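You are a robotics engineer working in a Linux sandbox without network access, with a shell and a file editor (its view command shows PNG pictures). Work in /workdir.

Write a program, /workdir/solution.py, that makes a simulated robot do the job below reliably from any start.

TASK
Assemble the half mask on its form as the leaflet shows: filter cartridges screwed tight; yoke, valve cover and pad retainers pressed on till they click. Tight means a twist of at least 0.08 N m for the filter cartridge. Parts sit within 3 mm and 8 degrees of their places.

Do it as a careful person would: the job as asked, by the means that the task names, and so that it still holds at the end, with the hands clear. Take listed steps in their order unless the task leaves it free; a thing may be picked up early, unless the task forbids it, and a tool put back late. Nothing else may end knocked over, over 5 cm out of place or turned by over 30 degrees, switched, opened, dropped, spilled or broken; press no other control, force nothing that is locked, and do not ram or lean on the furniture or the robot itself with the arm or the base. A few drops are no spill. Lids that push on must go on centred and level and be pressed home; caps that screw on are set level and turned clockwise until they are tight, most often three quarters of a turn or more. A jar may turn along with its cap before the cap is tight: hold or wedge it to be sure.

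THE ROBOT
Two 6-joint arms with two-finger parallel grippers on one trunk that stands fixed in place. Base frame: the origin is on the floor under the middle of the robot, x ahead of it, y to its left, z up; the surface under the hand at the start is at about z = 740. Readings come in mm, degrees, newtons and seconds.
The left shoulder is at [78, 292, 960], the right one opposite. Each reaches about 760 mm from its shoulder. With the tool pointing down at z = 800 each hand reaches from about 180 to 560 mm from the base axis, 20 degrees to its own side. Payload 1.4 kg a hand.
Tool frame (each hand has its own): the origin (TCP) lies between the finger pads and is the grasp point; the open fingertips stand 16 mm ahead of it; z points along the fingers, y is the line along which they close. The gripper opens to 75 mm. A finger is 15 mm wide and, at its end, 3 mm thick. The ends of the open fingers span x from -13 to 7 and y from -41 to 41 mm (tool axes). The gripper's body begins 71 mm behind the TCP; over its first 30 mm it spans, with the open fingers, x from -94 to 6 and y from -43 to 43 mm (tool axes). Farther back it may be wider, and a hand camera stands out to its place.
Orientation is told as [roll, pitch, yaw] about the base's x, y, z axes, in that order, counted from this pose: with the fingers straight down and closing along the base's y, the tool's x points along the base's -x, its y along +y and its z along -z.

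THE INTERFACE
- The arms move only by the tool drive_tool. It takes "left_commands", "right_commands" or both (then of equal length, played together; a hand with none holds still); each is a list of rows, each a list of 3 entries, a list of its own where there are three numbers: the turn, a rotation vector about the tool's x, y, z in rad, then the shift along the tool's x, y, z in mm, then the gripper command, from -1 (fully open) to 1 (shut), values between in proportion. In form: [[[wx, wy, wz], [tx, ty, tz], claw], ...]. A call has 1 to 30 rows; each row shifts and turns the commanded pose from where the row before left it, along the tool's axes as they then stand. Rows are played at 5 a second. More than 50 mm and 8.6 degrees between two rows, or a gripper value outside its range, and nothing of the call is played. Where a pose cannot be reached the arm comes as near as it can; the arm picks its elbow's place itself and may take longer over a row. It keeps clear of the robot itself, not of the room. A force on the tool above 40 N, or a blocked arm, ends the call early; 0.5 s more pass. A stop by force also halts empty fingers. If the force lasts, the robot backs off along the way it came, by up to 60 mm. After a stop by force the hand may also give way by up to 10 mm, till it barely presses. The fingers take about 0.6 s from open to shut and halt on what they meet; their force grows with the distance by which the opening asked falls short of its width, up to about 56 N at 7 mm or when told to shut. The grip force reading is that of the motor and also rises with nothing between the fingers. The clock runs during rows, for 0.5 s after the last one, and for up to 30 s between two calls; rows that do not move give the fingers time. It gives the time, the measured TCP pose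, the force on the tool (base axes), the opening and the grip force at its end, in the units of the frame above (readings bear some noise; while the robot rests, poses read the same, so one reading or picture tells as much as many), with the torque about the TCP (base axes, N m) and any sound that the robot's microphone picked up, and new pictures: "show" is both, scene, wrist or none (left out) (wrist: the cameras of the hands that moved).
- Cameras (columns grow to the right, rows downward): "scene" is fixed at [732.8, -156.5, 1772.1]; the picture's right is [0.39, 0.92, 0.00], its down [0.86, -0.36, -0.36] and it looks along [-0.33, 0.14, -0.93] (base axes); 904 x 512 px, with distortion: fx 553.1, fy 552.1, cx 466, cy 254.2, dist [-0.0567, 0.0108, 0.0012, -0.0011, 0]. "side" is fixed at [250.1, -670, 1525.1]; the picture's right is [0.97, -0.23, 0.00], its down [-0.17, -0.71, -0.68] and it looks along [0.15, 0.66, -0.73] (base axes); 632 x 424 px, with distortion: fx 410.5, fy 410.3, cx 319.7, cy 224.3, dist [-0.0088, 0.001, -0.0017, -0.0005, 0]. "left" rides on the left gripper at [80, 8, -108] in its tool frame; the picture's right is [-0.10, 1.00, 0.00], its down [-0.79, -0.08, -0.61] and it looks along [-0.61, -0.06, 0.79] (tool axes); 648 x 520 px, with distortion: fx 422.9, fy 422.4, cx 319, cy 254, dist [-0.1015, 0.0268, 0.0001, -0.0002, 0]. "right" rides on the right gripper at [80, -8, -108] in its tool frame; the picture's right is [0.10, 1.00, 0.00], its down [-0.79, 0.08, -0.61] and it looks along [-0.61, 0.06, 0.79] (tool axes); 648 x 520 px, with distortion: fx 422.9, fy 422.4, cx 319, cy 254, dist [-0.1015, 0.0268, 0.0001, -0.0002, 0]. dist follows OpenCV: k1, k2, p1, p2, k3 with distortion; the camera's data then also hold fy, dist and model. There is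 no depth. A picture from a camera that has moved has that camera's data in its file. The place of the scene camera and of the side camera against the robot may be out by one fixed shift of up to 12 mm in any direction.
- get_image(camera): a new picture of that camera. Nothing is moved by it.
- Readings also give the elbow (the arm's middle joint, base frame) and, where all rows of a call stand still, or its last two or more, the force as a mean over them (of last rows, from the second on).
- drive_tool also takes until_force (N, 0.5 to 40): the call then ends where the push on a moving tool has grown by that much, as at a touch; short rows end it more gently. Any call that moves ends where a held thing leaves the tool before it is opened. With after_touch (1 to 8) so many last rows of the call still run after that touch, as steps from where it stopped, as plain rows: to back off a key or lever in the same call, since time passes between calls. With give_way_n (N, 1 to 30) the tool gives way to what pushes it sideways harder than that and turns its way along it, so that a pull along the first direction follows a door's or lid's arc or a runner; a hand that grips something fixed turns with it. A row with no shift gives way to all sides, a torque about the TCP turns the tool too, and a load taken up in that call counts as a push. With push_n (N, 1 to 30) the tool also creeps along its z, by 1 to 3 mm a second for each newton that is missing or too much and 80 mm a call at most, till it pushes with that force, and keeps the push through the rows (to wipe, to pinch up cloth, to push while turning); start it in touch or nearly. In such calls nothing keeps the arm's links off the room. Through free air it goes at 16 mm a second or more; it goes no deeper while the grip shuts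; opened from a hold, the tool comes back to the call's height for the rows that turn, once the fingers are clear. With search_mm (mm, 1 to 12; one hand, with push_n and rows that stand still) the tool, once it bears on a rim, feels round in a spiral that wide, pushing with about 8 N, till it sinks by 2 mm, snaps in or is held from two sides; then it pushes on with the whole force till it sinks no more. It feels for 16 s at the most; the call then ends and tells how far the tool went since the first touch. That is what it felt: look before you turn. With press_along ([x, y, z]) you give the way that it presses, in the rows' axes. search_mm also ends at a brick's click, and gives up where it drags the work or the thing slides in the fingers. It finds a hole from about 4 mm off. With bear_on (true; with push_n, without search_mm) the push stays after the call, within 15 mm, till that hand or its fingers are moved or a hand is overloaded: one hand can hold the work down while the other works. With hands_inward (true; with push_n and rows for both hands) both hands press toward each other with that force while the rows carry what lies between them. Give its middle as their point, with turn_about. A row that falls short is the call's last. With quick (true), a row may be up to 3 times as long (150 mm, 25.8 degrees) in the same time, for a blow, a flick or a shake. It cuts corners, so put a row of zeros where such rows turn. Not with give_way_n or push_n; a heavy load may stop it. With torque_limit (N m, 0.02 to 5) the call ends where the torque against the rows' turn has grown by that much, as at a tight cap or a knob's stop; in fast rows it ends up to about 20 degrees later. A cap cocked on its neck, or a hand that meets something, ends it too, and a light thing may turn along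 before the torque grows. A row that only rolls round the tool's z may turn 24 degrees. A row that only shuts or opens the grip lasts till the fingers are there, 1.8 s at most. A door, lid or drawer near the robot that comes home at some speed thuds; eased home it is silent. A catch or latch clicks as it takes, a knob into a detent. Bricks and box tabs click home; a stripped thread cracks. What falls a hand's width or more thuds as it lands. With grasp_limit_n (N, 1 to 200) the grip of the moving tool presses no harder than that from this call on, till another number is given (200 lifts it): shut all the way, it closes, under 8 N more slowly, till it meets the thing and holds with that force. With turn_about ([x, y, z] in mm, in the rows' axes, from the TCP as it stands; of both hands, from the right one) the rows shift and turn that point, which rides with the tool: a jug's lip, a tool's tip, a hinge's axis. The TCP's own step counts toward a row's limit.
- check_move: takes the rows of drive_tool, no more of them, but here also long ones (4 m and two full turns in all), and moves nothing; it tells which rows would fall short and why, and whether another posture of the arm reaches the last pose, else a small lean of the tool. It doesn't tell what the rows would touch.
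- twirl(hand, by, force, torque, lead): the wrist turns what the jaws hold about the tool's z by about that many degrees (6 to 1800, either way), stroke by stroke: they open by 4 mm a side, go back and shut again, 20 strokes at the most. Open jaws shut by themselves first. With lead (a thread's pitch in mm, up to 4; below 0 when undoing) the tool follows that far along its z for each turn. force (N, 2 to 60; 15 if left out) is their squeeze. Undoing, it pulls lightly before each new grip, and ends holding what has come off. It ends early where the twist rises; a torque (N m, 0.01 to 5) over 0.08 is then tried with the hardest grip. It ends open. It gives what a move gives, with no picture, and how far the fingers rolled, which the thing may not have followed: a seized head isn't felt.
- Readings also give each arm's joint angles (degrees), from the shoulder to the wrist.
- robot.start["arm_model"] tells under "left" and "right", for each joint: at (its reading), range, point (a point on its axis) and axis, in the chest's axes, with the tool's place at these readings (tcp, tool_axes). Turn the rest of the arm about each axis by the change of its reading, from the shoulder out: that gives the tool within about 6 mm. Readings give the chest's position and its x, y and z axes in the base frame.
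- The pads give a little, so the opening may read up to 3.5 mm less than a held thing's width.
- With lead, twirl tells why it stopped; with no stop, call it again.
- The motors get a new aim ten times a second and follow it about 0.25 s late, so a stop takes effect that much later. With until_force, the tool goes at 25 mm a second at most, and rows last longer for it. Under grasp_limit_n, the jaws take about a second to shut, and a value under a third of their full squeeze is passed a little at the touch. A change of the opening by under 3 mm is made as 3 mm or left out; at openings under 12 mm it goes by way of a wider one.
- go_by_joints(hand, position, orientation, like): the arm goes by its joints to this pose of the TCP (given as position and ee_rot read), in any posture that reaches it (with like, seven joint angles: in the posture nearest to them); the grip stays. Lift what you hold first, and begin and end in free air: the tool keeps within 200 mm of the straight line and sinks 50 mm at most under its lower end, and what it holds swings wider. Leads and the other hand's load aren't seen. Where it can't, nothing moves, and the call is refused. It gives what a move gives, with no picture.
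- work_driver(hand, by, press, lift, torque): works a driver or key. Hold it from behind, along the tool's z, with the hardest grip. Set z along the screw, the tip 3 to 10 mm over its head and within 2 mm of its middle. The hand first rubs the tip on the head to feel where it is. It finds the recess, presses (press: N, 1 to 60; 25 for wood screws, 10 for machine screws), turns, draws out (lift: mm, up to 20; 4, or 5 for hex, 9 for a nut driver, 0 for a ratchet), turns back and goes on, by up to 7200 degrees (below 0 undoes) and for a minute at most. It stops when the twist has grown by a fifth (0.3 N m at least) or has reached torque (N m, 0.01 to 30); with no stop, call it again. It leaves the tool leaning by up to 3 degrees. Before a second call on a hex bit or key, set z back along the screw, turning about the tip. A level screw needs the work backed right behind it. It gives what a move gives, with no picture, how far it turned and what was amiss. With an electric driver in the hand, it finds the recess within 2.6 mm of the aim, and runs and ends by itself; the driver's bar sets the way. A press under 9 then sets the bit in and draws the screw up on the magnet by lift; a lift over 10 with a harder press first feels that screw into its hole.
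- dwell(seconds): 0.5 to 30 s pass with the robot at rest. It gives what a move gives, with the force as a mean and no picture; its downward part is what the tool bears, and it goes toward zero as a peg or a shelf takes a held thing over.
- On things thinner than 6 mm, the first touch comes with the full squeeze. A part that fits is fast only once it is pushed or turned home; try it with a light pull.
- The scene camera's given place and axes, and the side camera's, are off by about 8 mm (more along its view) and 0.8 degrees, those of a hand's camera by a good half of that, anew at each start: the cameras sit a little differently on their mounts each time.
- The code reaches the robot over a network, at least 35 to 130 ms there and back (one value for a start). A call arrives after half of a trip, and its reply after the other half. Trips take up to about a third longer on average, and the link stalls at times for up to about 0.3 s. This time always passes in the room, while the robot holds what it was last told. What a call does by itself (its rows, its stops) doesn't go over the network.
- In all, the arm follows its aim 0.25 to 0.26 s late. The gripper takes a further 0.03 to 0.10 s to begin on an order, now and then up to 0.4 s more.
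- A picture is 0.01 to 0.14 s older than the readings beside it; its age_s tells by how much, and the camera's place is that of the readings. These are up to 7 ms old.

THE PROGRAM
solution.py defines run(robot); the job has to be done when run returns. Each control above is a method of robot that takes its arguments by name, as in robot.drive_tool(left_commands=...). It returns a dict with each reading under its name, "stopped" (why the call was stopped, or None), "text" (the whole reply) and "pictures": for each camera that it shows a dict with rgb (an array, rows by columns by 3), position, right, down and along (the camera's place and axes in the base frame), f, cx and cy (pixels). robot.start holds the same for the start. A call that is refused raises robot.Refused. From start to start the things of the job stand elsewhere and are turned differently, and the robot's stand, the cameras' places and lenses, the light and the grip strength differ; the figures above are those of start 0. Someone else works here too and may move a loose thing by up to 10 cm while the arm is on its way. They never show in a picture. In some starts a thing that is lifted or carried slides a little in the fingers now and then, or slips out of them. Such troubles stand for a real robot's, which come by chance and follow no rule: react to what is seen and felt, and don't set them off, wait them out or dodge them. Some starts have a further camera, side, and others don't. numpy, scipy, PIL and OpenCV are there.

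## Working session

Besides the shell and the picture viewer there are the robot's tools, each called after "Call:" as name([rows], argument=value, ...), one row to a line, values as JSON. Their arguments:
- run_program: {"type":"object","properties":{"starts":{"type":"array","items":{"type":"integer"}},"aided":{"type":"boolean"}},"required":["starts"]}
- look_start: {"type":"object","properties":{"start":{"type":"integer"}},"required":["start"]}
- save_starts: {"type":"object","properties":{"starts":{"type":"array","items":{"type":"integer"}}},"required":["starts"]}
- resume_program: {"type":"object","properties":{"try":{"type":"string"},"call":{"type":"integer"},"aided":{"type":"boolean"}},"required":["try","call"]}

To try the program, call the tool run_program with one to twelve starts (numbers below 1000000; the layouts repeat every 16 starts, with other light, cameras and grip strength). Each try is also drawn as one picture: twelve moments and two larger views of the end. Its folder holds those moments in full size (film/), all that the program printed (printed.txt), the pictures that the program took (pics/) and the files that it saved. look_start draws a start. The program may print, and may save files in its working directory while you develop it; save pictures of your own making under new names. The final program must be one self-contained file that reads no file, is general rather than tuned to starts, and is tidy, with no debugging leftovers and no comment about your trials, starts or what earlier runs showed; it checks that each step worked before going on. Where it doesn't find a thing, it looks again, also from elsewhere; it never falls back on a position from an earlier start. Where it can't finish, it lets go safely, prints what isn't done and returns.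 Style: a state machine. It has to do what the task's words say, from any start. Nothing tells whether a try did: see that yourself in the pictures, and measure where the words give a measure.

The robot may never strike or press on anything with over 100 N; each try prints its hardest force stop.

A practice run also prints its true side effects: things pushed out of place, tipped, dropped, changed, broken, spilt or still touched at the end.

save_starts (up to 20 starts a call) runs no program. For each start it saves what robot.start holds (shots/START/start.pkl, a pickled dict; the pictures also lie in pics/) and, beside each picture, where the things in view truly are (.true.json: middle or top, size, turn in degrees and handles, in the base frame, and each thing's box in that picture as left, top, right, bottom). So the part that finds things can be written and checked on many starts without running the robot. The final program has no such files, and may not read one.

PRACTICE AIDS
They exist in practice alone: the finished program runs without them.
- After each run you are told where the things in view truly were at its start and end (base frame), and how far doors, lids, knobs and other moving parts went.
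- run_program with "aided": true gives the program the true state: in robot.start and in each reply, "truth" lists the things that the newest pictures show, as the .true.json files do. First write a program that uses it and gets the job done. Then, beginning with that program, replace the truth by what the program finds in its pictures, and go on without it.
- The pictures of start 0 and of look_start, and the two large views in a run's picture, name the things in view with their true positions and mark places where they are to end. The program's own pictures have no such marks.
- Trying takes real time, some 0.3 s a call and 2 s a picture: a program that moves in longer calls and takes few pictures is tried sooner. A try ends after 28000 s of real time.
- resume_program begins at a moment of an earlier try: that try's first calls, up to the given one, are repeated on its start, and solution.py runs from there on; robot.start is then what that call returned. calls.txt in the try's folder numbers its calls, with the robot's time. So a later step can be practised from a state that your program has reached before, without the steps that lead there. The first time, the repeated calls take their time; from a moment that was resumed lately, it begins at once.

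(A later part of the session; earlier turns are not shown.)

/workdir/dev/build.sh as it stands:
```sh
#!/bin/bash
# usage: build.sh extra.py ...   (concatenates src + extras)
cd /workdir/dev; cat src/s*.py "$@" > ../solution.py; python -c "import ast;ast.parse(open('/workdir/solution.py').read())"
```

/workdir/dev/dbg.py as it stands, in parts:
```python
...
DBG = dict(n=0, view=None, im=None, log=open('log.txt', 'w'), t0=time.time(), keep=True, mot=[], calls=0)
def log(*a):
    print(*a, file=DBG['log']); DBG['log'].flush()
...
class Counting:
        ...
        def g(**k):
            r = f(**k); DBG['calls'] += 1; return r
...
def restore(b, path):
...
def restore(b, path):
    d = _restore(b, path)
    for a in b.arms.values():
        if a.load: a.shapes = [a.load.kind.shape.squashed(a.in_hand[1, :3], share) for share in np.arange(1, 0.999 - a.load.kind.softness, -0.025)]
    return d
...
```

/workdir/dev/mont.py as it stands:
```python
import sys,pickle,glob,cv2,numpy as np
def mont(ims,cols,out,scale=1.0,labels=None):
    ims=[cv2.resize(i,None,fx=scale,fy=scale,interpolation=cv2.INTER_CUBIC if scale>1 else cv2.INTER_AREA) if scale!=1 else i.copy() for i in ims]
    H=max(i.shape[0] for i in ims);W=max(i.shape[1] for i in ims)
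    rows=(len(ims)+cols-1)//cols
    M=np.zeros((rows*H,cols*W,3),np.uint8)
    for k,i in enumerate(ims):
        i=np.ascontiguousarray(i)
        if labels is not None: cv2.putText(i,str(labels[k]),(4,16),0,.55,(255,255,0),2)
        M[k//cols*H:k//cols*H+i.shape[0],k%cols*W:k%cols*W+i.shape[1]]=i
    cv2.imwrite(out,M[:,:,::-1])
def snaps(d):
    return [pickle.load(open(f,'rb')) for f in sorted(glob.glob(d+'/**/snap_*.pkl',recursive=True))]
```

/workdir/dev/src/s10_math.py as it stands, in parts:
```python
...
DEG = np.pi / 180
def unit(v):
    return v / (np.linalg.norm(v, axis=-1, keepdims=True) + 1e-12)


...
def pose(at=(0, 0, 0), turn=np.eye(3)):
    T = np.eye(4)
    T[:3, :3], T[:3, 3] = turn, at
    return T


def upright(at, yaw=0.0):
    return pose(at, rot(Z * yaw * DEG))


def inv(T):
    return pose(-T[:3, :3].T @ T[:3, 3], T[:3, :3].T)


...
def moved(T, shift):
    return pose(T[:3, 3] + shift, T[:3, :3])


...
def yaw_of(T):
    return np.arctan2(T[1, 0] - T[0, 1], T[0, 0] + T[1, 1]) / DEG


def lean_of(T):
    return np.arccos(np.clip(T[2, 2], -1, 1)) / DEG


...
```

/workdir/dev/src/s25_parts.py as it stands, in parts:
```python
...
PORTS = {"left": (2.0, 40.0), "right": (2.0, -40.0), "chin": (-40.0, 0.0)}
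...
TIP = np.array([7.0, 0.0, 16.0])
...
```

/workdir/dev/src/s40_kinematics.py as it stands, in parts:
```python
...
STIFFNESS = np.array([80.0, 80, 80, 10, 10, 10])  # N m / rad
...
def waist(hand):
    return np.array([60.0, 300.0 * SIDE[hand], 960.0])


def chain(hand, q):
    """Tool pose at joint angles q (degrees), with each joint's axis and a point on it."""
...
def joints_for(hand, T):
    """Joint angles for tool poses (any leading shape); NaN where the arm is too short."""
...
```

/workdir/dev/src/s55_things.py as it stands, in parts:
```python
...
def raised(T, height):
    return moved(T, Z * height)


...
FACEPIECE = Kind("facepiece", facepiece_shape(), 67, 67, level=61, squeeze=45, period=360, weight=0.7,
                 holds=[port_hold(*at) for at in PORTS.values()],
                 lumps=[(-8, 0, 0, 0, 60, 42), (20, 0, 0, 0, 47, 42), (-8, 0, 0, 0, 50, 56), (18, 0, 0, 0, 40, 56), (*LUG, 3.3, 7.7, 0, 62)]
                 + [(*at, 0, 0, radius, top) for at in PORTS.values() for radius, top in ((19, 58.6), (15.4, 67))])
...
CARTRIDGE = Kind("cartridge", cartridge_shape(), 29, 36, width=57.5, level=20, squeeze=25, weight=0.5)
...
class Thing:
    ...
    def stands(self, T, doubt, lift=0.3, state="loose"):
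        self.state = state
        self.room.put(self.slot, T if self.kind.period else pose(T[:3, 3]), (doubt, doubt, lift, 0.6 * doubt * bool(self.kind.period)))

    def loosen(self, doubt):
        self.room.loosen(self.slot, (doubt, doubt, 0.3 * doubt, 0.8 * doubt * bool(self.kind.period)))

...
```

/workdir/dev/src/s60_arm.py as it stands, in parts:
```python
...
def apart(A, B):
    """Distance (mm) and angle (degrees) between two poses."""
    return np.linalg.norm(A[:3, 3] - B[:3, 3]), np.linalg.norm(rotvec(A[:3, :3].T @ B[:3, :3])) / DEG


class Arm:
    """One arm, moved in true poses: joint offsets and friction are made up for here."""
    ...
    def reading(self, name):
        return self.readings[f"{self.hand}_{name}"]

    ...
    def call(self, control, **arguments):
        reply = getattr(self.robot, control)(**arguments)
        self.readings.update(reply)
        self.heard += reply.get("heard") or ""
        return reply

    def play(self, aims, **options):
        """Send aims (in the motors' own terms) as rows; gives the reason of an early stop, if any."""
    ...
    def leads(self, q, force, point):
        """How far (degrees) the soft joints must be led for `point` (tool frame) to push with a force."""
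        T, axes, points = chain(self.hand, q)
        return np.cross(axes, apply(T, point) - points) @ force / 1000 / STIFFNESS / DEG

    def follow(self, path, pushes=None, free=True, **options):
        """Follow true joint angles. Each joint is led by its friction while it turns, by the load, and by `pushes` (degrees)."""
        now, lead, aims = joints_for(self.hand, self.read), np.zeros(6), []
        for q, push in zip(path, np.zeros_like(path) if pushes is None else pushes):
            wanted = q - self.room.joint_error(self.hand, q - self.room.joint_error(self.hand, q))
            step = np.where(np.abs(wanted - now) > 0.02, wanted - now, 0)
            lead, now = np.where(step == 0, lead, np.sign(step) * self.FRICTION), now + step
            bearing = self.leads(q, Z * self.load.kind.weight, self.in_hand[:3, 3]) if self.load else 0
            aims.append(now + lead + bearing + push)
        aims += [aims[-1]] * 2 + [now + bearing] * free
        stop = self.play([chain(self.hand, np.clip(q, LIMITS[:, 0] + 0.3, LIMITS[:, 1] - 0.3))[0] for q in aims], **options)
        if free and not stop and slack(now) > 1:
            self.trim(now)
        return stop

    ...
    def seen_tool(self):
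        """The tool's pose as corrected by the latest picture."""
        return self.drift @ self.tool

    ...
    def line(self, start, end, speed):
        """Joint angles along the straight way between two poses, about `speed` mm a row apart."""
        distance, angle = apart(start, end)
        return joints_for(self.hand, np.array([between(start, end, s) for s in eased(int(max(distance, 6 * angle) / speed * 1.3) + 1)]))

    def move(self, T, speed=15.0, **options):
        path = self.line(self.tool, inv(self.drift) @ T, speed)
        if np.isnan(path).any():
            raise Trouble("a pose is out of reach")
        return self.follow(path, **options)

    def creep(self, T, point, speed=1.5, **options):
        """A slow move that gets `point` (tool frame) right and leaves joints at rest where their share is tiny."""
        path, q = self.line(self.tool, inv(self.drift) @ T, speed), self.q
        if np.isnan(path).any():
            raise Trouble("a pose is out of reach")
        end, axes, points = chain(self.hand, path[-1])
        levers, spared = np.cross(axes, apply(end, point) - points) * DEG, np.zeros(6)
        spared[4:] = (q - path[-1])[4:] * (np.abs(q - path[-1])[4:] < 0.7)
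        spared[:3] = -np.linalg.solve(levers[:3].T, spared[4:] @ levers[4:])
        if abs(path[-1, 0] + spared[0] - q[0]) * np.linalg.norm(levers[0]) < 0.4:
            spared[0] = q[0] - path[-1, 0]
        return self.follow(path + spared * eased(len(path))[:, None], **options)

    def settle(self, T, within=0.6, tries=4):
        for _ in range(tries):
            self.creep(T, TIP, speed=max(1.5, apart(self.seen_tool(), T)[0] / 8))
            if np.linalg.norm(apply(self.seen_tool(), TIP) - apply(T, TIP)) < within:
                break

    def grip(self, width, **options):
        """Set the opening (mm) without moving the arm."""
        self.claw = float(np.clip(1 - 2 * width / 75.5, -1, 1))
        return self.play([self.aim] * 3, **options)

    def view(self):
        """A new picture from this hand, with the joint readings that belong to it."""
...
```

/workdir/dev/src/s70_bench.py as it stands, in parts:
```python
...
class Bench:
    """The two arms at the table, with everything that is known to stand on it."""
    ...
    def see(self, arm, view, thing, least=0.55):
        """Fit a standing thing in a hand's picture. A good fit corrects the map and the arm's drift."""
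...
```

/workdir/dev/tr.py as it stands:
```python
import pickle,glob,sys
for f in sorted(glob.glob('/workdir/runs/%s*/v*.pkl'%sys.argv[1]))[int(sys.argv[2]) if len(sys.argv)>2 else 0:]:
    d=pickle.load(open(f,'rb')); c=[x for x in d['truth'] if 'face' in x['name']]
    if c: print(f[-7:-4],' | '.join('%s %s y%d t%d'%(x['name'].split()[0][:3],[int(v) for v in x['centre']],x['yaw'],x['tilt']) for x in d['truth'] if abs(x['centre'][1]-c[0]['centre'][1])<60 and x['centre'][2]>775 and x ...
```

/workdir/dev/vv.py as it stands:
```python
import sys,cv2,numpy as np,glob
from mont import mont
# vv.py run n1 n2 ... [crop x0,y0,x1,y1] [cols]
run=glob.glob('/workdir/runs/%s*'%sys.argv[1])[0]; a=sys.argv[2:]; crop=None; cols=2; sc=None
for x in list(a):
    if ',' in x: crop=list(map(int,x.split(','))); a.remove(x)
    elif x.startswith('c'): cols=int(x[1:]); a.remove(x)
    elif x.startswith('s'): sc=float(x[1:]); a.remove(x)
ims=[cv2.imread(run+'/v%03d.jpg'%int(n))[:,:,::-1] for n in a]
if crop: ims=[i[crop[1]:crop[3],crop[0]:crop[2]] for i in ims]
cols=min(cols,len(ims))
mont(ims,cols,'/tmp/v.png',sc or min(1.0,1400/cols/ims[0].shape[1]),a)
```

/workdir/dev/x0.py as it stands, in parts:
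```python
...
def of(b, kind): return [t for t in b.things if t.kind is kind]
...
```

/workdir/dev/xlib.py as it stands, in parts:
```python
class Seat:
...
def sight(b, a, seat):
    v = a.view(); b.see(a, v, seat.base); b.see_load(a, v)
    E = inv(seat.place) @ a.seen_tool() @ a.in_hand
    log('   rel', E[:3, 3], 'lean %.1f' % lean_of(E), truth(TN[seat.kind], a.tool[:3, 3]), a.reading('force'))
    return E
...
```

```bash
cd /workdir; grep -E '^(BEF|AFT|UP)' runs/027*/log.txt | sed 's/\.0//g' | cut -c1-200; grep rel runs/027*/log.txt | cut -c8-30 | tr '\n' ' '
```

```text
BEFORE [-0.22 -0.25 12.3 ] [([554, -20, 783], -89, 0), ([556, 20, 820], 148, 0), ([557, -60, 820], -140, 0), ([514, -21, 820], -51, 0)]
AFTER  [([556, -60, 832], -30, 0, [814, 850])] [([554, -20, 783], -89, 0), ([555, 20, 820], 148, 0), ([557, -60, 820], -141, 0), ([514, -21, 820], -51, 0)]
UP     [([554, -20, 783], -89, 0), ([555, 20, 820], 148, 0), ([557, -61, 820], -140, 0), ([515, -21, 820], -50, 0)]
BEFORE [ 1.26  02 142] [([554, -20, 783], -89, 0), ([555, 20, 820], 148, 0), ([557, -61, 820], -140, 0), ([515, -21, 820], -50, 0)]
AFTER  [([557, -60, 832], -36, 0, [814, 850])] [([554, -20, 783], -89, 0), ([555, 20, 820], 148, 0), ([558, -60, 820], -140, 0), ([515, -21, 820], -50, 0)]
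UP     [([554, -20, 784], -88, 0), ([555, 19, 820], 149, 0), ([558, -60, 820], -140, 0), ([515, -21, 820], -50, 0)]
BEFORE [ 05  1.58 12.37] [([554, -20, 784], -88, 0), ([555, 19, 820], 149, 0), ([558, -60, 820], -140, 0), ([515, -21, 820], -50, 0)]
AFTER  [([302, 35, 758], 129, 0, [740, 776])] [([554, -20, 783], -89, 0), ([555, 19, 820], 149, 0), ([558, -60, 820], -140, 0), ([515, -21, 820], -50, 0)]
UP     [([554, -20, 783], -89, 0), ([555, 19, 820], 149, 0), ([558, -60, 820], -140, 0), ([515, -21, 820], -50, 0)]
BEFORE [-0.14  0.25 14.59] [([554, -20, 783], -89, 0), ([555, 19, 820], 149, 0), ([558, -60, 820], -140, 0), ([515, -21, 820], -50, 0)]
AFTER  [([681, -255, 767], 126, 80, [727, 807])] [([554, -20, 783], -89, 0), ([555, 19, 820], 149, 0), ([558, -60, 820], -140, 0), ([515, -21, 820], -50, 0)]
UP     [([554, -20, 783], -89, 0), ([555, 19, 820], 149, 0), ([558, -60, 820], -140, 0), ([515, -21, 820], -50, 0)]
BEFORE [-3.28 -05  9.76] [([554, -20, 783], -89, 0), ([555, 19, 820], 149, 0), ([558, -60, 820], -140, 0), ([515, -21, 820], -50, 0)]
AFTER  [([681, -255, 767], 126, 80, [727, 807])] [([554, -20, 783], -89, 0), ([555, 19, 820], 149, 0), ([558, -60, 820], -140, 0), ([515, -21, 820], -50, 0)]
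UP     [([554, -20, 783], -89, 0), ([555, 19, 820], 149, 0), ([558, -60, 820], -140, 0), ([515, -21, 820], -50, 0)]
BEFORE [ 0.15 -0.83 10.8 ] [([554, -20, 783], -89, 0), ([555, 19, 820], 149, 0), ([558, -60, 820], -140, 0), ([515, -21, 820], -50, 0)]
AFTER  [([681, -255, 767], 126, 80, [727, 807])] [([554, -20, 783], -89, 0), ([555, 19, 820], 149, 0), ([558, -60, 820], -140, 0), ([515, -21, 820], -50, 0)]
UP     [([554, -20, 783], -89, 0), ([555, 19, 820], 149, 0), ([558, -60, 820], -140, 0), ([515, -21, 820], -50, 0)]
BEFORE [-0.96 -0.   133] [([554, -20, 783], -89, 0), ([555, 19, 820], 149, 0), ([558, -60, 820], -140, 0), ([515, -21, 820], -50, 0)]
AFTER  [([681, -255, 767], 126, 80, [727, 807])] [([554, -20, 783], -89, 0), ([555, 19, 820], 149, 0), ([558, -60, 820], -140, 0), ([515, -21, 820], -50, 0)]
UP     [([554, -20, 783], -89, 0), ([555, 19, 820], 149, 0), ([558, -60, 820], -140, 0), ([515, -21, 820], -50, 0)]
BEFORE [ 0.69  2.91 13.45] [([554, -20, 783], -89, 0), ([555, 19, 820], 149, 0), ([558, -60, 820], -140, 0), ([515, -21, 820], -50, 0)]
AFTER  [([681, -255, 767], 126, 80, [727, 807])] [([554, -20, 783], -89, 0), ([555, 19, 820], 149, 0), ([558, -60, 820], -140, 0), ([515, -21, 820], -50, 0)]
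UP     [([554, -20, 783], -89, 0), ([555, 19, 820], 149, 0), ([558, -60, 820], -140, 0), ([515, -21, 820], -50, 0)]
[-2.07 -0.1  13.87] lea [-0.22 -0.25 12.3 ] lea [-2.11  1.69 24.87] lea [ 1.58 -0.32 27.25] lea [ 0.52 -1.01 13.85] lea [ 1.26  0.02 14.02] lea [-3.36  0.14 23.16] lea [ 0.98 -1.34 27.77] lea [-1.36  0.45 13.42] lea [ 0.05  1.58 12.37] lea [ 1.48  2.05 28.01] lea [ 1.46 -0.7  24.19] lea [-1.05 -0.25 21.28] lea [-0.04  0.12 18.78] lea [-1.72 -0.73 17.86] lea [ 1.59 -1.33 22.07] lea [ 0.68 -0.23 17.27] lea [-0.14  0.25 14.59] lea [ 0.95  1.51 26.06] lea [ 2.12 -1.56 27.36] lea [-1.71 -0.32 16.65] lea [-3.76 -0.06 11.5 ] lea [ 0.04  1.09 17.35] lea [-0.95  1.67 14.17] lea [-0.77  0.13 14.31] lea [-3.28 -0.05  9.76] lea [ 0.99  1.95 26.62] lea [ 2.35 -1.96 25.34] lea [ 0.37 -2.05 16.8 ] lea [ 0.15 -0.83 10.8 ] lea [-2.3   1.27 20.88] lea [ 2.49 -0.9  27.39] lea [-0.38  0.11 16.15] lea [-1.93  0.16 11.81] lea [-0.15  0.88 16.72] lea [ 0.22  0.81 16.73] lea [ 1.63  1.05 16.18] lea [-0.96 -0.   13.03] lea [ 0.09 -0.84 21.01] lea [ 0.75 -1.98 24.84] lea [ 1.82  2.26 19.96] lea [ 2.4   2.97 14.33] lea [ 1.35  2.09 13.4 ] lea [ 3.12  2.79 16.61] lea [ 2.05  2.7  13.51] lea [ 0.69  2.91 13.45] lea [-0.14  0.66 24.68] lea [ 1.86 -0.87 23.05] lea 
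```

```bash
cd /workdir/dev; python tr.py 027 | sed -n 10,16p | cut -c1-200; python vv.py 027 10 11 12 13 c4 100,200,1200,1000; cat > t13.py <<'E'
exec(open('dv2.py').read())
M=pickle.load(open(glob.glob('/workdir/runs/%s*/mot.pkl'%sys.argv[1])[0],'rb'))
prev=None
for i,(h,aim,read,F,tq,ja,w,ff,st) in enumerate(M):
    q=joints_for(h,read); T,ax,pt=chain(h,q); bear=np.cross(ax,T[:3,3]-pt)[:,2]*.5/1000/STIFFNESS/DEG
    want=joints_for(h,aim)-bear
    if prev is not None and i>int(sys.argv[2]) and np.abs(want-prev)[5]<1 and np.abs(q-prev).max()>.1: print(i,'want',(want-prev)[:4].round(2),'miss',(q-want)[:4].round(2),'mm',(read-chain(h,want)[0])[:3,3].round(1), 'dz %.1f'%(chain(h,want)[0]-chain(h,prev)[0])[2,3])
    prev=q
E
python t13.py 027 24 | head -36
```

```text
009 mas [554, -20, 784] y-88 t0 | inl [555, 19, 820] y149 t0 | inl [558, -60, 820] y-140 t0 | out [515, -21, 820] y-50 t0 | fil [556, -61, 856] y-43 t1
010 mas [554, -20, 784] y-88 t0 | inl [555, 19, 820] y149 t0 | inl [558, -60, 820] y-140 t0 | out [515, -21, 820] y-50 t0 | fil [555, -59, 841] y-43 t0
011 mas [554, -20, 784] y-88 t0 | inl [555, 19, 820] y149 t0 | inl [558, -60, 820] y-140 t0 | out [515, -21, 820] y-50 t0 | fil [555, -58, 840] y-43 t0
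012 mas [554, -20, 783] y-89 t0 | inl [555, 19, 820] y149 t0 | inl [558, -60, 820] y-140 t0 | out [515, -21, 820] y-50 t0
013 mas [554, -20, 783] y-89 t0 | inl [555, 19, 820] y149 t0 | inl [558, -60, 820] y-140 t0 | out [515, -21, 820] y-50 t0
014 mas [554, -20, 783] y-89 t0 | inl [555, 19, 820] y149 t0 | inl [558, -60, 820] y-140 t0 | out [515, -21, 820] y-50 t0
015 mas [554, -20, 783] y-89 t0 | inl [555, 19, 820] y149 t0 | inl [558, -60, 820] y-140 t0 | out [515, -21, 820] y-50 t0
25 want [-0.06  0.43  0.1  -0.25] miss [ 0.01 -0.   -0.31  0.01] mm [1.3 0.4 1.9] dz -4.3
26 want [-0.06 -0.13  0.6  -0.3 ] miss [ 0.02 -0.36  0.46 -0.22] mm [-0.7  0.1  1. ] dz -1.8
27 want [-0.06  0.48 -0.72  0.46] miss [ 0.04 -0.17 -0.5   0.11] mm [1.6 1.3 4.3] dz -0.9
28 want [ 0.14  0.32  0.42 -0.1 ] miss [-0.19  0.3  -0.84  0.26] mm [ 2.7 -0.5  1.6] dz -5.2
29 want [ 0.   -0.59  1.15 -0.56] miss [ 0.03  0.45 -0.15 -0.3 ] mm [ 0.9  0.8 -3. ] dz -0.3
30 want [-0.03 -0.32  0.08  0.23] miss [ 0.05  0.05  0.19 -0.49] mm [ 0.7  0.9 -0.9] dz 2.2
31 want [-0.14  1.04  0.9  -1.06] miss [ 0.06 -0.44  1.24 -1.05] mm [-0.7 -0.2 -1.5] dz -13.6
32 want [-0.05  0.18 -0.51  0.56] miss [ 0.04  0.   -0.58  0.44] mm [0.7 0.7 2.7] dz 0.4
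34 want [-0.15 -0.71 -2.5   3.47] miss [ 0.14  0.18 -0.75  0.49] mm [0.5 1.6 2. ] dz 16.1
36 want [ 0.34 -0.21  2.92 -2.37] miss [-0.13 -0.11 -0.04 -0.06] mm [ 1.1 -0.9  1.3] dz -11.6
37 want [ 0.04  0.18  0.49 -0.6 ] miss [ 0.05 -0.09  0.55 -0.24] mm [-1.5 -0.  -2. ] dz -3.7
38 want [-0.08  0.4  -1.06  0.64] miss [ 0.16 -0.18 -0.65  0.31] mm [1.1 2.1 4.9] dz 1.5
39 want [ 0.   -0.14  1.21 -0.74] miss [ 0.03 -0.02 -0.13 -0.16] mm [1.  0.9 1.2] dz -4.6
40 want [-0.09  0.18 -0.18  0.48] miss [-0.15  0.16 -0.6   0.23] mm [ 2.1 -0.9  1.6] dz -1.2
41 want [ 0.04 -0.25  0.75 -0.44] miss [ 0.04  0.2   0.39 -0.27] mm [-1.  -0.2 -3.7] dz -1.3
42 want [-0.03 -0.18 -0.26  0.15] miss [ 0.08  0.06  0.06 -0.02] mm [-0.5  0.4 -0.9] dz 3.0
43 want [-0.36  1.06  0.06 -0.64] miss [ 0.16 -0.14  0.07 -0.06] mm [-0.2  0.7  1.1] dz -9.6
44 want [-0.1   0.12 -0.02  0.08] miss [ 0.04 -0.12  0.01 -0.23] mm [0.7 1.  1.3] dz -1.2
46 want [ 0.   -0.16 -3.77  4.08] miss [ 0.03 -0.5   0.49 -0.66] mm [0.7 1.4 2.7] dz 17.6
48 want [ 0.2  -0.02  1.9  -1.65] miss [-0.02  0.25 -0.28  0.17] mm [ 0.3 -0.2 -1. ] dz -8.4
49 want [ 0.11  0.16  0.35 -0.48] miss [-0.01  0.56 -0.55  0.34] mm [ 0.2 -0.1 -2.5] dz -2.8
50 want [ 0.01 -0.34  0.22 -0.19] miss [-0.06  0.12  0.54 -0.51] mm [-0.3 -0.7 -3.5] dz 2.1
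51 want [ 0.17  0.05  1.47 -1.35] miss [-0.01 -0.1   0.05 -0.01] mm [-0.   0.2  0.6] dz -7.0
54 want [-0.1  -0.49 -3.13  3.74] miss [ 0.21 -0.04  0.82 -0.68] mm [-1.5  1.  -3.3] dz 17.3
56 want [ 0.19  0.13  2.03 -1.83] miss [ 0.06  0.15 -0.15  0.08] mm [-0.   0.4 -0.6] dz -10.4
57 want [ 0.   -0.08  0.69 -0.78] miss [ 0.02 -0.1   0.69 -0.32] mm [-1.5 -0.5 -2.5] dz -2.2
58 want [-0.11  0.3  -1.02  0.62] miss [ 0.06 -0.13 -0.34  0.35] mm [0.1 0.5 2.7] dz 2.2
60 want [-0.05  0.17  0.27 -0.24] miss [-0.08 -0.02 -0.36  0.06] mm [1.5 0.  2.1] dz -2.8
61 want [ 0.   -0.04  0.51 -0.11] miss [ 0.05  0.04  0.15 -0.08] mm [-0.5  0.1 -1.1] dz -2.4
62 want [-0.04 -0.05 -0.1   0.05] miss [ 0.08  0.06 -0.26  0.09] mm [0.4 0.9 0.9] dz 0.9
63 want [-0.03  0.53  1.73 -1.69] miss [ 0.09  0.32 -0.98  0.45] mm [1.7 1.4 2.1] dz -12.5
64 want [-0.05 -0.06  0.46 -0.13] miss [-0.01  0.03 -0.22 -0.05] mm [1.1 0.6 1.1] dz -2.0
66 want [ 0.12 -0.66 -2.72  3.41] miss [-0.07  0.12  0.39 -0.43] mm [ 0.  -0.5 -2.8] dz 17.1
68 want [ 0.29  0.95  0.06 -1.13] miss [-0.01 -0.11 -0.34  0.45] mm [-0.1 -0.1  2.4] dz -7.8
69 want [ 0.    0.55  0.28 -0.57] miss [ 0.02 -0.13  0.13 -0.29] mm [0.6 0.6 0.8] dz -6.0
70 want [-0.07 -0.11  0.26 -0.05] miss [-0.09 -0.12  0.43 -0.31] mm [-0.  -0.9 -0.9] dz -0.4
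```

View /tmp/v.png

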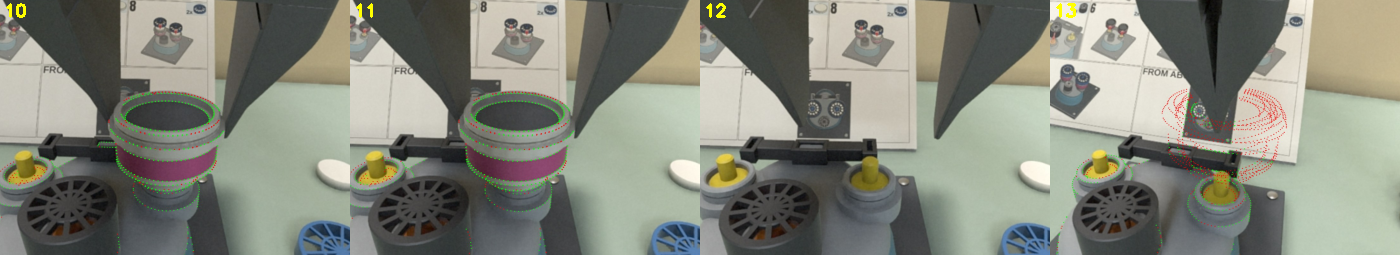

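```bash
cd /workdir/dev; grep -E 'reply|STOP' ../runs/027*/log.txt | head -5
cat > x12.py <<'E'
def run(robot):
    robot = Counting(robot)
    b = Bench(robot); restore(b, '/workdir/runs/023_start0/state_hover.pkl'); a = b.arms['right']; h = 'right'
    C = a.read; rng = np.random.default_rng(0); out = unit((C[:3, 3] - waist(h)) * (1, 1, 0)); B = np.array([out, np.cross(Z, out), Z]); d = Arm.FRICTION
    bear = a.leads(a.q, Z * .5, a.in_hand[:3, 3]); rec = []
    for name, k, tail in (('none', 0, [0]), ('lead', 1, ['s', 's', 0]), ('half', .5, ['s', 's', 0]), ('stay', 1, ['s']), ('dither', 0, [-1, -1, 1, 1, 0]), ('decay', 0, [1.6, 1.6, -1.3, -1.3, 1, 1, -.7, -.7, .4, 0]), ('big', 0, [-2, -2, 1, 1, 0])):
        res = []
        for n in range(22):
            T = moved(C, rng.normal(0, (1, 1, 3))); path = a.line(a.read, T, 1.5); now = joints_for(h, a.read); s = np.sign(path[-1] - now) * d * k * (np.abs(path[-1] - now) > .02)
            aims = [q + s for q in path] + [path[-1] + (s if t == 's' else t * d * (1, 1, 1, 1, 0, 0)) for t in tail]
            a.play([chain(h, q + bear)[0] for q in aims]); r = a.call('dwell', seconds=1.5)
            res.append(B @ (a.read - T)[:3, 3]); rec.append((name, now, path[-1], a.aim.copy(), a.read, a.reading('force'), a.reading('wrist_torque')))
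        res = np.array(res); log(name, 'mean', res.mean(0), 'sd', res.std(0), 'sd of change/1.41', np.diff(res, axis=0).std(0) / 1.41)
    pickle.dump(rec, open('rec.pkl', 'wb'))
E
./build.sh dbg.py x0.py xlib.py x12.py
```

```text
(no output)
```

Call:
resume_program(try="023_start0", call=417, aided=true)

```text
start 0: the program ran to its end; ended at 1385 s after 308 calls; force stops 0; side effects: hm filter r is still touched; picture: runs/028_start0/film.png
truly, at the start (base frame, mm): mask facepiece middle [589.0, 153.0, 773.0], turned -89.0 degrees; inlet valve middle [447.0, 154.0, 748.0], turned 134.0 degrees; inlet valve middle [475.0, 327.0, 748.0], turned -105.0 degrees; outlet valve middle [601.0, 334.0, 748.0], turned -16.0 degrees; dust pad middle [479.0, -238.0, 745.0], turned -161.0 degrees; dust pad middle [655.0, -242.0, 745.0], turned -25.0 degrees; valve cover middle [478.0, 404.0, 752.0], turned -105.0 degrees; strap yoke middle [436.0, 254.0, 746.0], turned 157.0 degrees; filter cartridge middle [302.0, 35.0, 758.0], turned 129.0 degrees; pad retainer middle [370.0, -371.0, 747.0], turned -13.0 degrees; filter cartridge middle [318.0, -79.0, 758.0], turned 15.0 degrees; pad retainer middle [554.0, -184.0, 747.0], turned 179.0 degrees
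truly, at the end (base frame, mm): mask facepiece middle [554.0, -20.0, 783.0], turned -89.0 degrees; inlet valve middle [556.0, 20.0, 820.0], turned 148.0 degrees; inlet valve middle [557.0, -60.0, 820.0], turned -140.0 degrees; outlet valve middle [514.0, -21.0, 820.0], turned -51.0 degrees; dust pad middle [479.0, -238.0, 745.0], turned -161.0 degrees; dust pad middle [655.0, -242.0, 745.0], turned -25.0 degrees; valve cover middle [514.0, -21.0, 821.0], turned -136.0 degrees; strap yoke middle [595.0, -19.0, 808.0], turned 91.0 degrees; filter cartridge middle [302.0, 35.0, 758.0], turned 129.0 degrees; pad retainer middle [370.0, -371.0, 747.0], turned -13.0 degrees; filter cartridge middle [554.0, -62.0, 851.0], turned -31.0 degrees; pad retainer middle [554.0, -184.0, 747.0], turned 179.0 degrees; leaflet middle [795.0, 97.0, 873.0], turned -88.0 degrees
```

```bash
cd /workdir; cat runs/028*/log.txt | cut -c1-200; cd dev; cat > t14.py <<'E'
exec(open('dv2.py').read())
rec=pickle.load(open(glob.glob('/workdir/runs/%s*/rec.pkl'%sys.argv[1])[0],'rb')); h='right'
for name,q0,qt,aim,read,F,tq in rec[int(sys.argv[2]):int(sys.argv[3])]:
    q=joints_for(h,read); T,ax,pt=chain(h,q); J=np.c_[np.cross(ax,T[:3,3]-pt)/1000,ax]
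    lead=-(J@np.r_[F,tq])/STIFFNESS/DEG; true=chain(h,q+lead)[0]; out=unit((T[:3,3]-waist(h))*(1,1,0)); B=np.array([out,np.cross(Z,out),Z])
    print(name,'want',(qt-q0)[:4],'moved',(q-q0)[:4],'spring',lead[:4],'wander',(B@(true-aim)[:3,3]).round(1))
E
python t14.py 028 2 36
```

```text
none mean [-0.1   0.66 -1.75] sd [0.7  0.48 2.44] sd of change/1.41 [0.65 0.51 2.57]
lead mean [-0.63  0.8  -1.79] sd [0.7  0.5  1.77] sd of change/1.41 [0.57 0.46 1.55]
half mean [-1.15  0.49 -1.18] sd [0.85 0.56 2.52] sd of change/1.41 [0.93 0.55 2.64]
stay mean [-1.74  0.04 -2.22] sd [0.84 0.67 1.84] sd of change/1.41 [0.92 0.81 2.13]
dither mean [-1.42  0.98 -1.24] sd [0.71 0.58 1.15] sd of change/1.41 [0.72 0.56 1.2 ]
decay mean [-2.1  1.4 -1.8] sd [0.71 0.46 1.98] sd of change/1.41 [0.58 0.48 1.78]
big mean [-2.4  -0.19 -1.2 ] sd [0.92 0.77 1.23] sd of change/1.41 [0.74 0.73 1.14]
none want [ 0.02  0.49 -0.27 -0.12] moved [ 0.08  0.15  0.02 -0.38] spring [ 0.33 -0.72 -0.82 -4.23] wander [20.   6.9 16.7]
none want [-0.07 -0.71  1.13 -0.12] moved [-0.1  -0.2   1.42 -0.46] spring [-0.34 -0.22  0.32  3.85] wander [-19.2  -8.3 -11.6]
none want [ 0.12 -0.67  0.88 -0.64] moved [ 0.18  0.    0.45 -0.43] spring [-0.05 -0.33  0.06  2.07] wander [-10.   -1.6  -6.2]
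none want [-0.18 -0.33 -0.82  0.67] moved [-0.05 -0.03 -0.66  0.47] spring [-0.04 -0.62 -0.63 -2.88] wander [13.1  0.5  7.3]
none want [-0.04  0.3  -1.4   0.86] moved [ 0.03 -0.04 -0.5   0.19] spring [-0.01 -0.27 -0.39 -2.27] wander [9.  1.4 3.9]
none want [-0.29  0.29 -1.14  0.89] moved [-0.16  0.05 -0.48  0.41] spring [ 0.65 -0.25 -0.39 -2.47] wander [10.1 13.   3.7]
none want [-0.03  0.28  0.01 -0.21] moved [-0.03  0.08 -0.18 -0.16] spring [-0.2   0.68  0.74  3.8 ] wander [-20.5  -4.3 -13.7]
none want [ 0.05 -0.46  0.75  0.07] moved [0.14 0.04 0.22 0.21] spring [-0.31 -0.05  0.27  2.58] wander [-12.2  -4.7  -8.1]
none want [-0.07 -0.47  0.72 -0.36] moved [ 0.05  0.06  0.63 -0.28] spring [-0.04  0.19  0.61  4.6 ] wander [-24.2  -1.6 -16.5]
none want [-0.16 -0.02 -1.18  0.67] moved [-0.07 -0.1  -0.59  0.06] spring [-0.19  0.07  0.14  0.93] wander [-6.  -2.9 -6.8]
none want [-0.06 -0.35 -0.1   0.56] moved [ 0.   -0.1   0.33 -0.12] spring [-0.32 -0.16  0.06  1.31] wander [-6.5 -5.5 -6.5]
none want [-0.29  0.16 -1.68  1.45] moved [-0.04  0.13 -0.86  0.61] spring [-0.29 -0.13 -0.09 -0.14] wander [-0.5 -2.9 -3.6]
none want [-0.04  0.39 -0.63  0.35] moved [ 0.04 -0.06  0.12 -0.19] spring [-0.01 -0.36 -0.63 -4.15] wander [17.8  2.2 10.8]
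none want [ 0.07  0.04 -1.17  1.41] moved [ 0.08  0.08 -0.37  0.57] spring [ 0.33 -0.11  0.01  0.66] wander [-4.   5.  -6.6]
none want [-0.14  0.6  -0.86  0.23] moved [-0.05 -0.09  0.51 -0.55] spring [-0.16 -0.4  -0.55 -3.26] wander [12.6 -1.6  8.6]
none want [-0.05 -0.45  0.49  0.06] moved [ 0.05 -0.01  0.96 -0.34] spring [-0.47  0.19  0.62  4.68] wander [-25.1  -8.9 -17.8]
none want [-0.05 -0.38 -0.42  0.3 ] moved [-0.01 -0.26 -0.63  0.25] spring [0.19 0.15 0.28 1.9 ] wander [-9.8  2.6 -7.8]
none want [-0.3   0.22  0.35 -0.5 ] moved [-0.13  0.01  0.74 -0.59] spring [0.07 0.17 0.17 0.75] wander [-6.6  2.3 -6.3]
none want [-0.11 -0.2  -1.28  1.41] moved [ 0.02 -0.04 -0.79  0.9 ] spring [ 0.21 -0.63 -0.61 -2.63] wander [12.1  5.   6.5]
none want [ 0.02  0.15  0.29 -0.54] moved [ 0.1   0.14  0.36 -0.47] spring [-0.   -0.23 -0.02  0.82] wander [-5.1  0.1 -1.6]
lead want [-0.09  0.78 -2.08  1.17] moved [-0.04  0.48 -1.19  0.43] spring [0.03 0.01 0.26 2.29] wander [-12.2   0.7  -8.1]
lead want [ 0.03 -1.03  1.52 -0.32] moved [ 0.1  -0.97  2.25 -0.79] spring [-0.05 -0.41 -0.03  1.54] wander [-8.4 -1.  -4.5]
lead want [-0.32  0.72 -2.94  1.83] moved [-0.2   0.48 -2.24  1.17] spring [-0.23 -0.14 -0.    0.52] wander [-3.5 -2.5 -2.7]
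lead want [ 0.   -0.43  1.12 -0.47] moved [ 0.06 -0.05  1.07 -0.51] spring [ 0.04 -0.72 -0.65 -2.68] wander [12.7  1.4  8.3]
lead want [ 0.13  0.52 -1.09  0.34] moved [ 0.13  0.1  -0.71  0.06] spring [ 0.24 -0.63 -0.91 -5.56] wander [25.2  5.5 18.8]
lead want [-0.19 -0.15  1.54 -1.13] moved [-0.13 -0.32  1.57 -1.14] spring [-0.16 -0.55 -0.61 -3.03] wander [13.9 -1.4 11.8]
lead want [ 0.08  0.09 -1.03  1.13] moved [ 0.05  0.01 -0.71  0.83] spring [ 0.55 -0.35 -0.73 -5.03] wander [22.1 11.1 10.8]
lead want [-0.25  0.56 -1.94  1.37] moved [-0.15  0.13 -1.07  0.7 ] spring [ 0.47 -0.27 -0.57 -4.  ] wander [17.  10.5  8.2]
lead want [ 0.21  0.45  0.54 -0.67] moved [ 0.14  0.17  0.96 -0.92] spring [-0.04 -0.18 -0.27 -1.52] wander [ 5.5 -0.4  3. ]
lead want [-0.03 -0.14 -0.66  0.87] moved [-0.02 -0.3   0.19  0.04] spring [ 0.09 -0.35  0.02  1.66] wander [-7.9  0.8 -3.8]
lead want [-0.14  0.36  0.4  -0.66] moved [-0.03  0.46  0.61 -0.91] spring [-0.09 -0.59 -0.68 -3.49] wander [16.   0.1 10.1]
lead want [ 0.09 -0.45 -1.16  1.6 ] moved [ 0.17 -0.57 -0.08  0.76] spring [-0.12 -0.21  0.2   2.72] wander [-14.2  -2.4  -8.5]
lead want [-0.3   0.21 -1.14  0.76] moved [-0.12  0.3  -0.79  0.34] spring [-0.28 -0.02  0.31  2.92] wander [-14.8  -4.1  -9.3]
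lead want [-0.08 -0.34  0.27  0.08] moved [ 0.04 -0.59  1.34 -0.6 ] spring [-0.19  0.33  0.68  4.61] wander [-25.5  -3.2 -16.6]
```

```bash
cd /workdir/dev; python - <<'E'
p='src/s60_arm.py'; s=open(p).read()
s=s.replace("""        aims += [aims[-1]] * 2 + [now + bearing] * free
""","""        aims += [now + bearing + self.FRICTION * k for k in (1, 1, -1, -1, 0)] if free else [aims[-1]] * 2
""")
s=s.replace("""and by `pushes` (degrees).\"\"\"""","""and by `pushes` (degrees).
        In free air a last rocking of the aim, within the friction, brings each joint to its place from either side.\"\"\"""")
a=s.index("    def creep"); b=s.index("    def settle")
s=s[:a]+s[b:]
s=s.replace("self.creep(T, TIP, speed=max(1.5, apart(self.seen_tool(), T)[0] / 8))","self.move(T, speed=max(3.0, apart(self.seen_tool(), T)[0] / 6))")
open(p,'w').write(s)
E
cat >> xlib.py <<'E'
Arm.creep = lambda self, T, point, **k: self.move(T, speed=3, **k)
def short(): return ' '.join('%s:%d,%d,%d/%d/%d' % (t['name'][:3], *t['centre'], t['yaw'], t['tilt']) for t in DBG['truth'] if t['centre'][2] > 775 and t['name'][:5] not in ('strap', 'valve', 'leafl'))
E
cat > x11.py <<'E'
def run(robot):
    robot = Counting(robot)
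    b = Bench(robot); restore(b, '/workdir/runs/023_start0/state_hover.pkl')
    face = of(b, FACEPIECE)[0]; a = b.arms['right']; part = a.load
    seat = Seat(CARTRIDGE, face, (*PORTS['right'], 58.6), 8.4, 5); seat.part = part
    yaw = yaw_of(inv(seat.place) @ a.seen_tool() @ a.in_hand); held = a.in_hand.copy()
    def at(h, aside=(0, 0), turn=0): return seat.place @ pose((*aside, h)) @ upright((0, 0, 0), yaw + turn) @ inv(a.in_hand)
    for mode, H, aside in eval(open('/workdir/dev/arg.txt').read()):
        if mode != 'drop': a.grip(0, grasp_limit_n=mode)
        a.move(at(H + 3, aside), speed=4); E = sight(b, a, seat)
        for n in range(9):
            a.move(at(H, aside), speed=3); E = sight(b, a, seat)
            if np.hypot(*(E[:2, 3] - aside)) < .5 and E[2, 3] < H + 1.5: break
        log('BEFORE', mode, n, E[:3, 3], short())
        if mode != 'drop':
            a.move(at(3, aside), speed=4, free=False); E = sight(b, a, seat); log('DOWN  ', E[:3, 3], '%.1f' % lean_of(E), a.reading('finger_force'), short())
        a.grip(a.width + 5); a.load = None; part.stands(raised(seat.place, 5), 1.5, 2, 'mounted'); v = a.view(); f = b.see(a, v, face); g = b.see(a, v, part); log('AFTER ', f and g and (inv(seat.local) @ inv(f.T) @ g.T)[:3, 3], short())
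        if not g: break
        a.grip(70); part.state = 'held'; a.in_hand = held; a.move(at(5), speed=3); a.grip(0, grasp_limit_n=25); a.load = part; a.gripped = held
        a.move(at(8, turn=14), speed=6, free=False); a.move(at(24, turn=14), speed=3); face.loosen(1); sight(b, a, seat); a.move(at(22)); sight(b, a, seat); log('UP    ', short())
E
echo "[('drop',11.5,(0,0)),('drop',11.5,(0,-1)),('drop',11.5,(-1,0)),('drop',11.5,(0,1)),(2,12,(0,0)),(2,12,(0,0)),(2,12,(1,0)),(2,12,(0,1)),('drop',11,(0,-1.8)),('drop',11,(1.8,0)),('drop',11,(-1.8,0)),('drop',11,(0,1.8)),('drop',11,(0,2.6))]" > arg.txt; ./build.sh dbg.py x0.py xlib.py x11.py
```

```text
(no output)
```

Call:
resume_program(try="023_start0", call=417, aided=true)

```text
start 0: the program ran to its end; ended at 1022 s after 207 calls; force stops 0; side effects: none; picture: runs/029_start0/film.png
truly, at the start (base frame, mm): mask facepiece middle [589.0, 153.0, 773.0], turned -89.0 degrees; inlet valve middle [447.0, 154.0, 748.0], turned 134.0 degrees; inlet valve middle [475.0, 327.0, 748.0], turned -105.0 degrees; outlet valve middle [601.0, 334.0, 748.0], turned -16.0 degrees; dust pad middle [479.0, -238.0, 745.0], turned -161.0 degrees; dust pad middle [655.0, -242.0, 745.0], turned -25.0 degrees; valve cover middle [478.0, 404.0, 752.0], turned -105.0 degrees; strap yoke middle [436.0, 254.0, 746.0], turned 157.0 degrees; filter cartridge middle [302.0, 35.0, 758.0], turned 129.0 degrees; pad retainer middle [370.0, -371.0, 747.0], turned -13.0 degrees; filter cartridge middle [318.0, -79.0, 758.0], turned 15.0 degrees; pad retainer middle [554.0, -184.0, 747.0], turned 179.0 degrees
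truly, at the end (base frame, mm): mask facepiece middle [554.0, -20.0, 783.0], turned -89.0 degrees; inlet valve middle [554.0, 9.0, 822.0], turned -175.0 degrees; inlet valve middle [557.0, -61.0, 820.0], turned -179.0 degrees; outlet valve middle [515.0, -20.0, 820.0], turned -51.0 degrees; dust pad middle [479.0, -238.0, 745.0], turned -161.0 degrees; dust pad middle [655.0, -242.0, 745.0], turned -25.0 degrees; valve cover middle [514.0, -21.0, 821.0], turned -135.0 degrees; strap yoke middle [595.0, -19.0, 808.0], turned 92.0 degrees; filter cartridge middle [302.0, 35.0, 758.0], turned 129.0 degrees; pad retainer middle [370.0, -371.0, 747.0], turned -13.0 degrees; filter cartridge middle [561.0, -58.0, 834.0], turned -72.0 degrees; pad retainer middle [554.0, -184.0, 747.0], turned 179.0 degrees; leaflet middle [795.0, 97.0, 873.0], turned -88.0 degrees
```

```bash
cd /workdir; grep -E '^(BEF|AFT|UP|DOW)|reply' runs/029*/log.txt | cut -c1-200
```

```text
BEFORE drop 8 [ 0.67  0.66 11.87] mas:553,-20,783/-90/0 inl:553,26,819/-163/118 inl:556,-60,820/-141/0 out:513,-19,820/-52/0 fil:556,-60,839/-31/0
AFTER  [ 0.15 -0.11  5.39] mas:554,-20,783/-90/0 inl:553,27,819/-162/119 inl:556,-60,820/-142/0 out:513,-19,820/-52/0 fil:555,-60,832/-31/0
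UP     mas:554,-20,784/-88/0 inl:553,26,820/-160/119 inl:558,-60,820/-140/0 out:514,-21,820/-50/0 fil:557,-63,848/-34/1
BEFORE drop 8 [ 0.01 -2.41 10.65] mas:554,-20,783/-89/0 inl:553,27,819/-160/118 inl:558,-59,820/-140/0 out:514,-20,820/-50/0 fil:556,-62,838/-34/1
AFTER  [ 0.54 -0.16  5.21] mas:554,-20,784/-89/0 inl:558,15,822/-161/96 inl:556,-60,820/-140/0 out:514,-21,820/-52/0 fil:557,-60,832/-33/0
UP     mas:554,-20,784/-89/0 inl:557,15,822/-160/96 inl:557,-60,820/-140/0 out:514,-22,820/-52/0 fil:555,-62,847/-39/0
BEFORE drop 8 [-1.32  0.09 10.86] mas:554,-20,783/-89/0 inl:558,16,822/-160/96 inl:557,-60,820/-140/0 out:514,-21,820/-52/0 fil:555,-60,838/-39/0
AFTER  [ 0.51 -0.18  5.12] mas:554,-20,783/-89/0 inl:557,15,822/-161/95 inl:557,-60,820/-140/0 out:514,-22,820/-51/0 fil:557,-60,832/-37/0
UP     mas:554,-20,784/-88/0 inl:557,15,822/-161/96 inl:557,-60,820/-140/0 out:514,-22,820/-51/0 fil:557,-62,849/-47/0
BEFORE drop 8 [-0.43 -0.4   5.72] mas:553,-20,789/-89/1 inl:551,10,827/-178/95 inl:557,-61,829/-158/27 out:513,-20,825/-50/1 fil:555,-60,838/-47/1
AFTER  [ 0.39 -0.16  5.34] mas:554,-20,783/-89/0 inl:556,9,822/-173/96 inl:559,-61,823/-157/26 out:515,-20,820/-49/0 fil:557,-60,832/-47/0
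UP     mas:554,-20,784/-89/0 inl:556,8,823/-171/96 inl:559,-61,824/-160/23 out:515,-21,820/-48/0 fil:558,-61,850/-55/1
BEFORE 2 8 [-1.21  0.34 11.84] mas:554,-20,783/-89/0 inl:556,8,822/-172/96 inl:558,-60,823/-162/19 out:515,-21,820/-48/0 fil:556,-59,839/-55/0
DOWN   [-0.13 -0.23  5.24] 0.6 5.0 mas:554,-20,783/-89/0 inl:555,10,822/-173/95 inl:557,-60,822/-180/12 out:515,-20,820/-52/0 fil:557,-60,832/-55/0
AFTER  [ 0.41 -0.19  5.36] mas:554,-20,783/-89/0 inl:555,9,822/-173/96 inl:557,-60,822/-180/12 out:515,-20,820/-52/0 fil:557,-60,832/-55/0
UP     mas:554,-20,783/-89/0 inl:555,9,822/-173/96 inl:557,-60,822/-180/12 out:514,-20,820/-52/0 fil:559,-59,849/-64/1
BEFORE 2 6 [ 0.39 -0.31 13.34] mas:554,-20,783/-89/0 inl:555,9,822/-173/96 inl:557,-60,822/-180/12 out:514,-20,820/-52/0 fil:557,-60,841/-64/1
DOWN   [ 0.07 -0.22  5.06] 0.6 5.8 mas:554,-20,783/-89/0 inl:554,9,822/-174/96 inl:557,-61,820/-180/0 out:515,-20,820/-51/0 fil:557,-60,832/-64/0
AFTER  [ 0.35 -0.19  5.35] mas:554,-20,783/-89/0 inl:554,9,822/-174/96 inl:557,-61,820/-180/0 out:515,-20,820/-51/0 fil:557,-60,832/-64/0
UP     mas:554,-20,784/-88/0 inl:554,9,822/-174/96 inl:557,-61,820/-179/0 out:515,-21,820/-51/0 fil:558,-60,852/-72/0
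BEFORE 2 8 [ 1.68 -1.92 13.53] mas:554,-20,784/-88/0 inl:554,9,822/-174/96 inl:557,-61,820/-179/0 out:515,-21,820/-51/0 fil:558,-62,841/-72/1
DOWN   [2.26 0.93 7.38] 3.6 5.7 mas:554,-20,783/-89/0 inl:554,9,822/-175/95 inl:557,-61,820/-179/0 out:515,-20,820/-51/0 fil:560,-59,834/-72/3
AFTER  None mas:554,-20,783/-89/0 inl:554,9,822/-175/95 inl:557,-61,820/-179/0 out:515,-20,820/-51/0 fil:561,-58,834/-72/4
```

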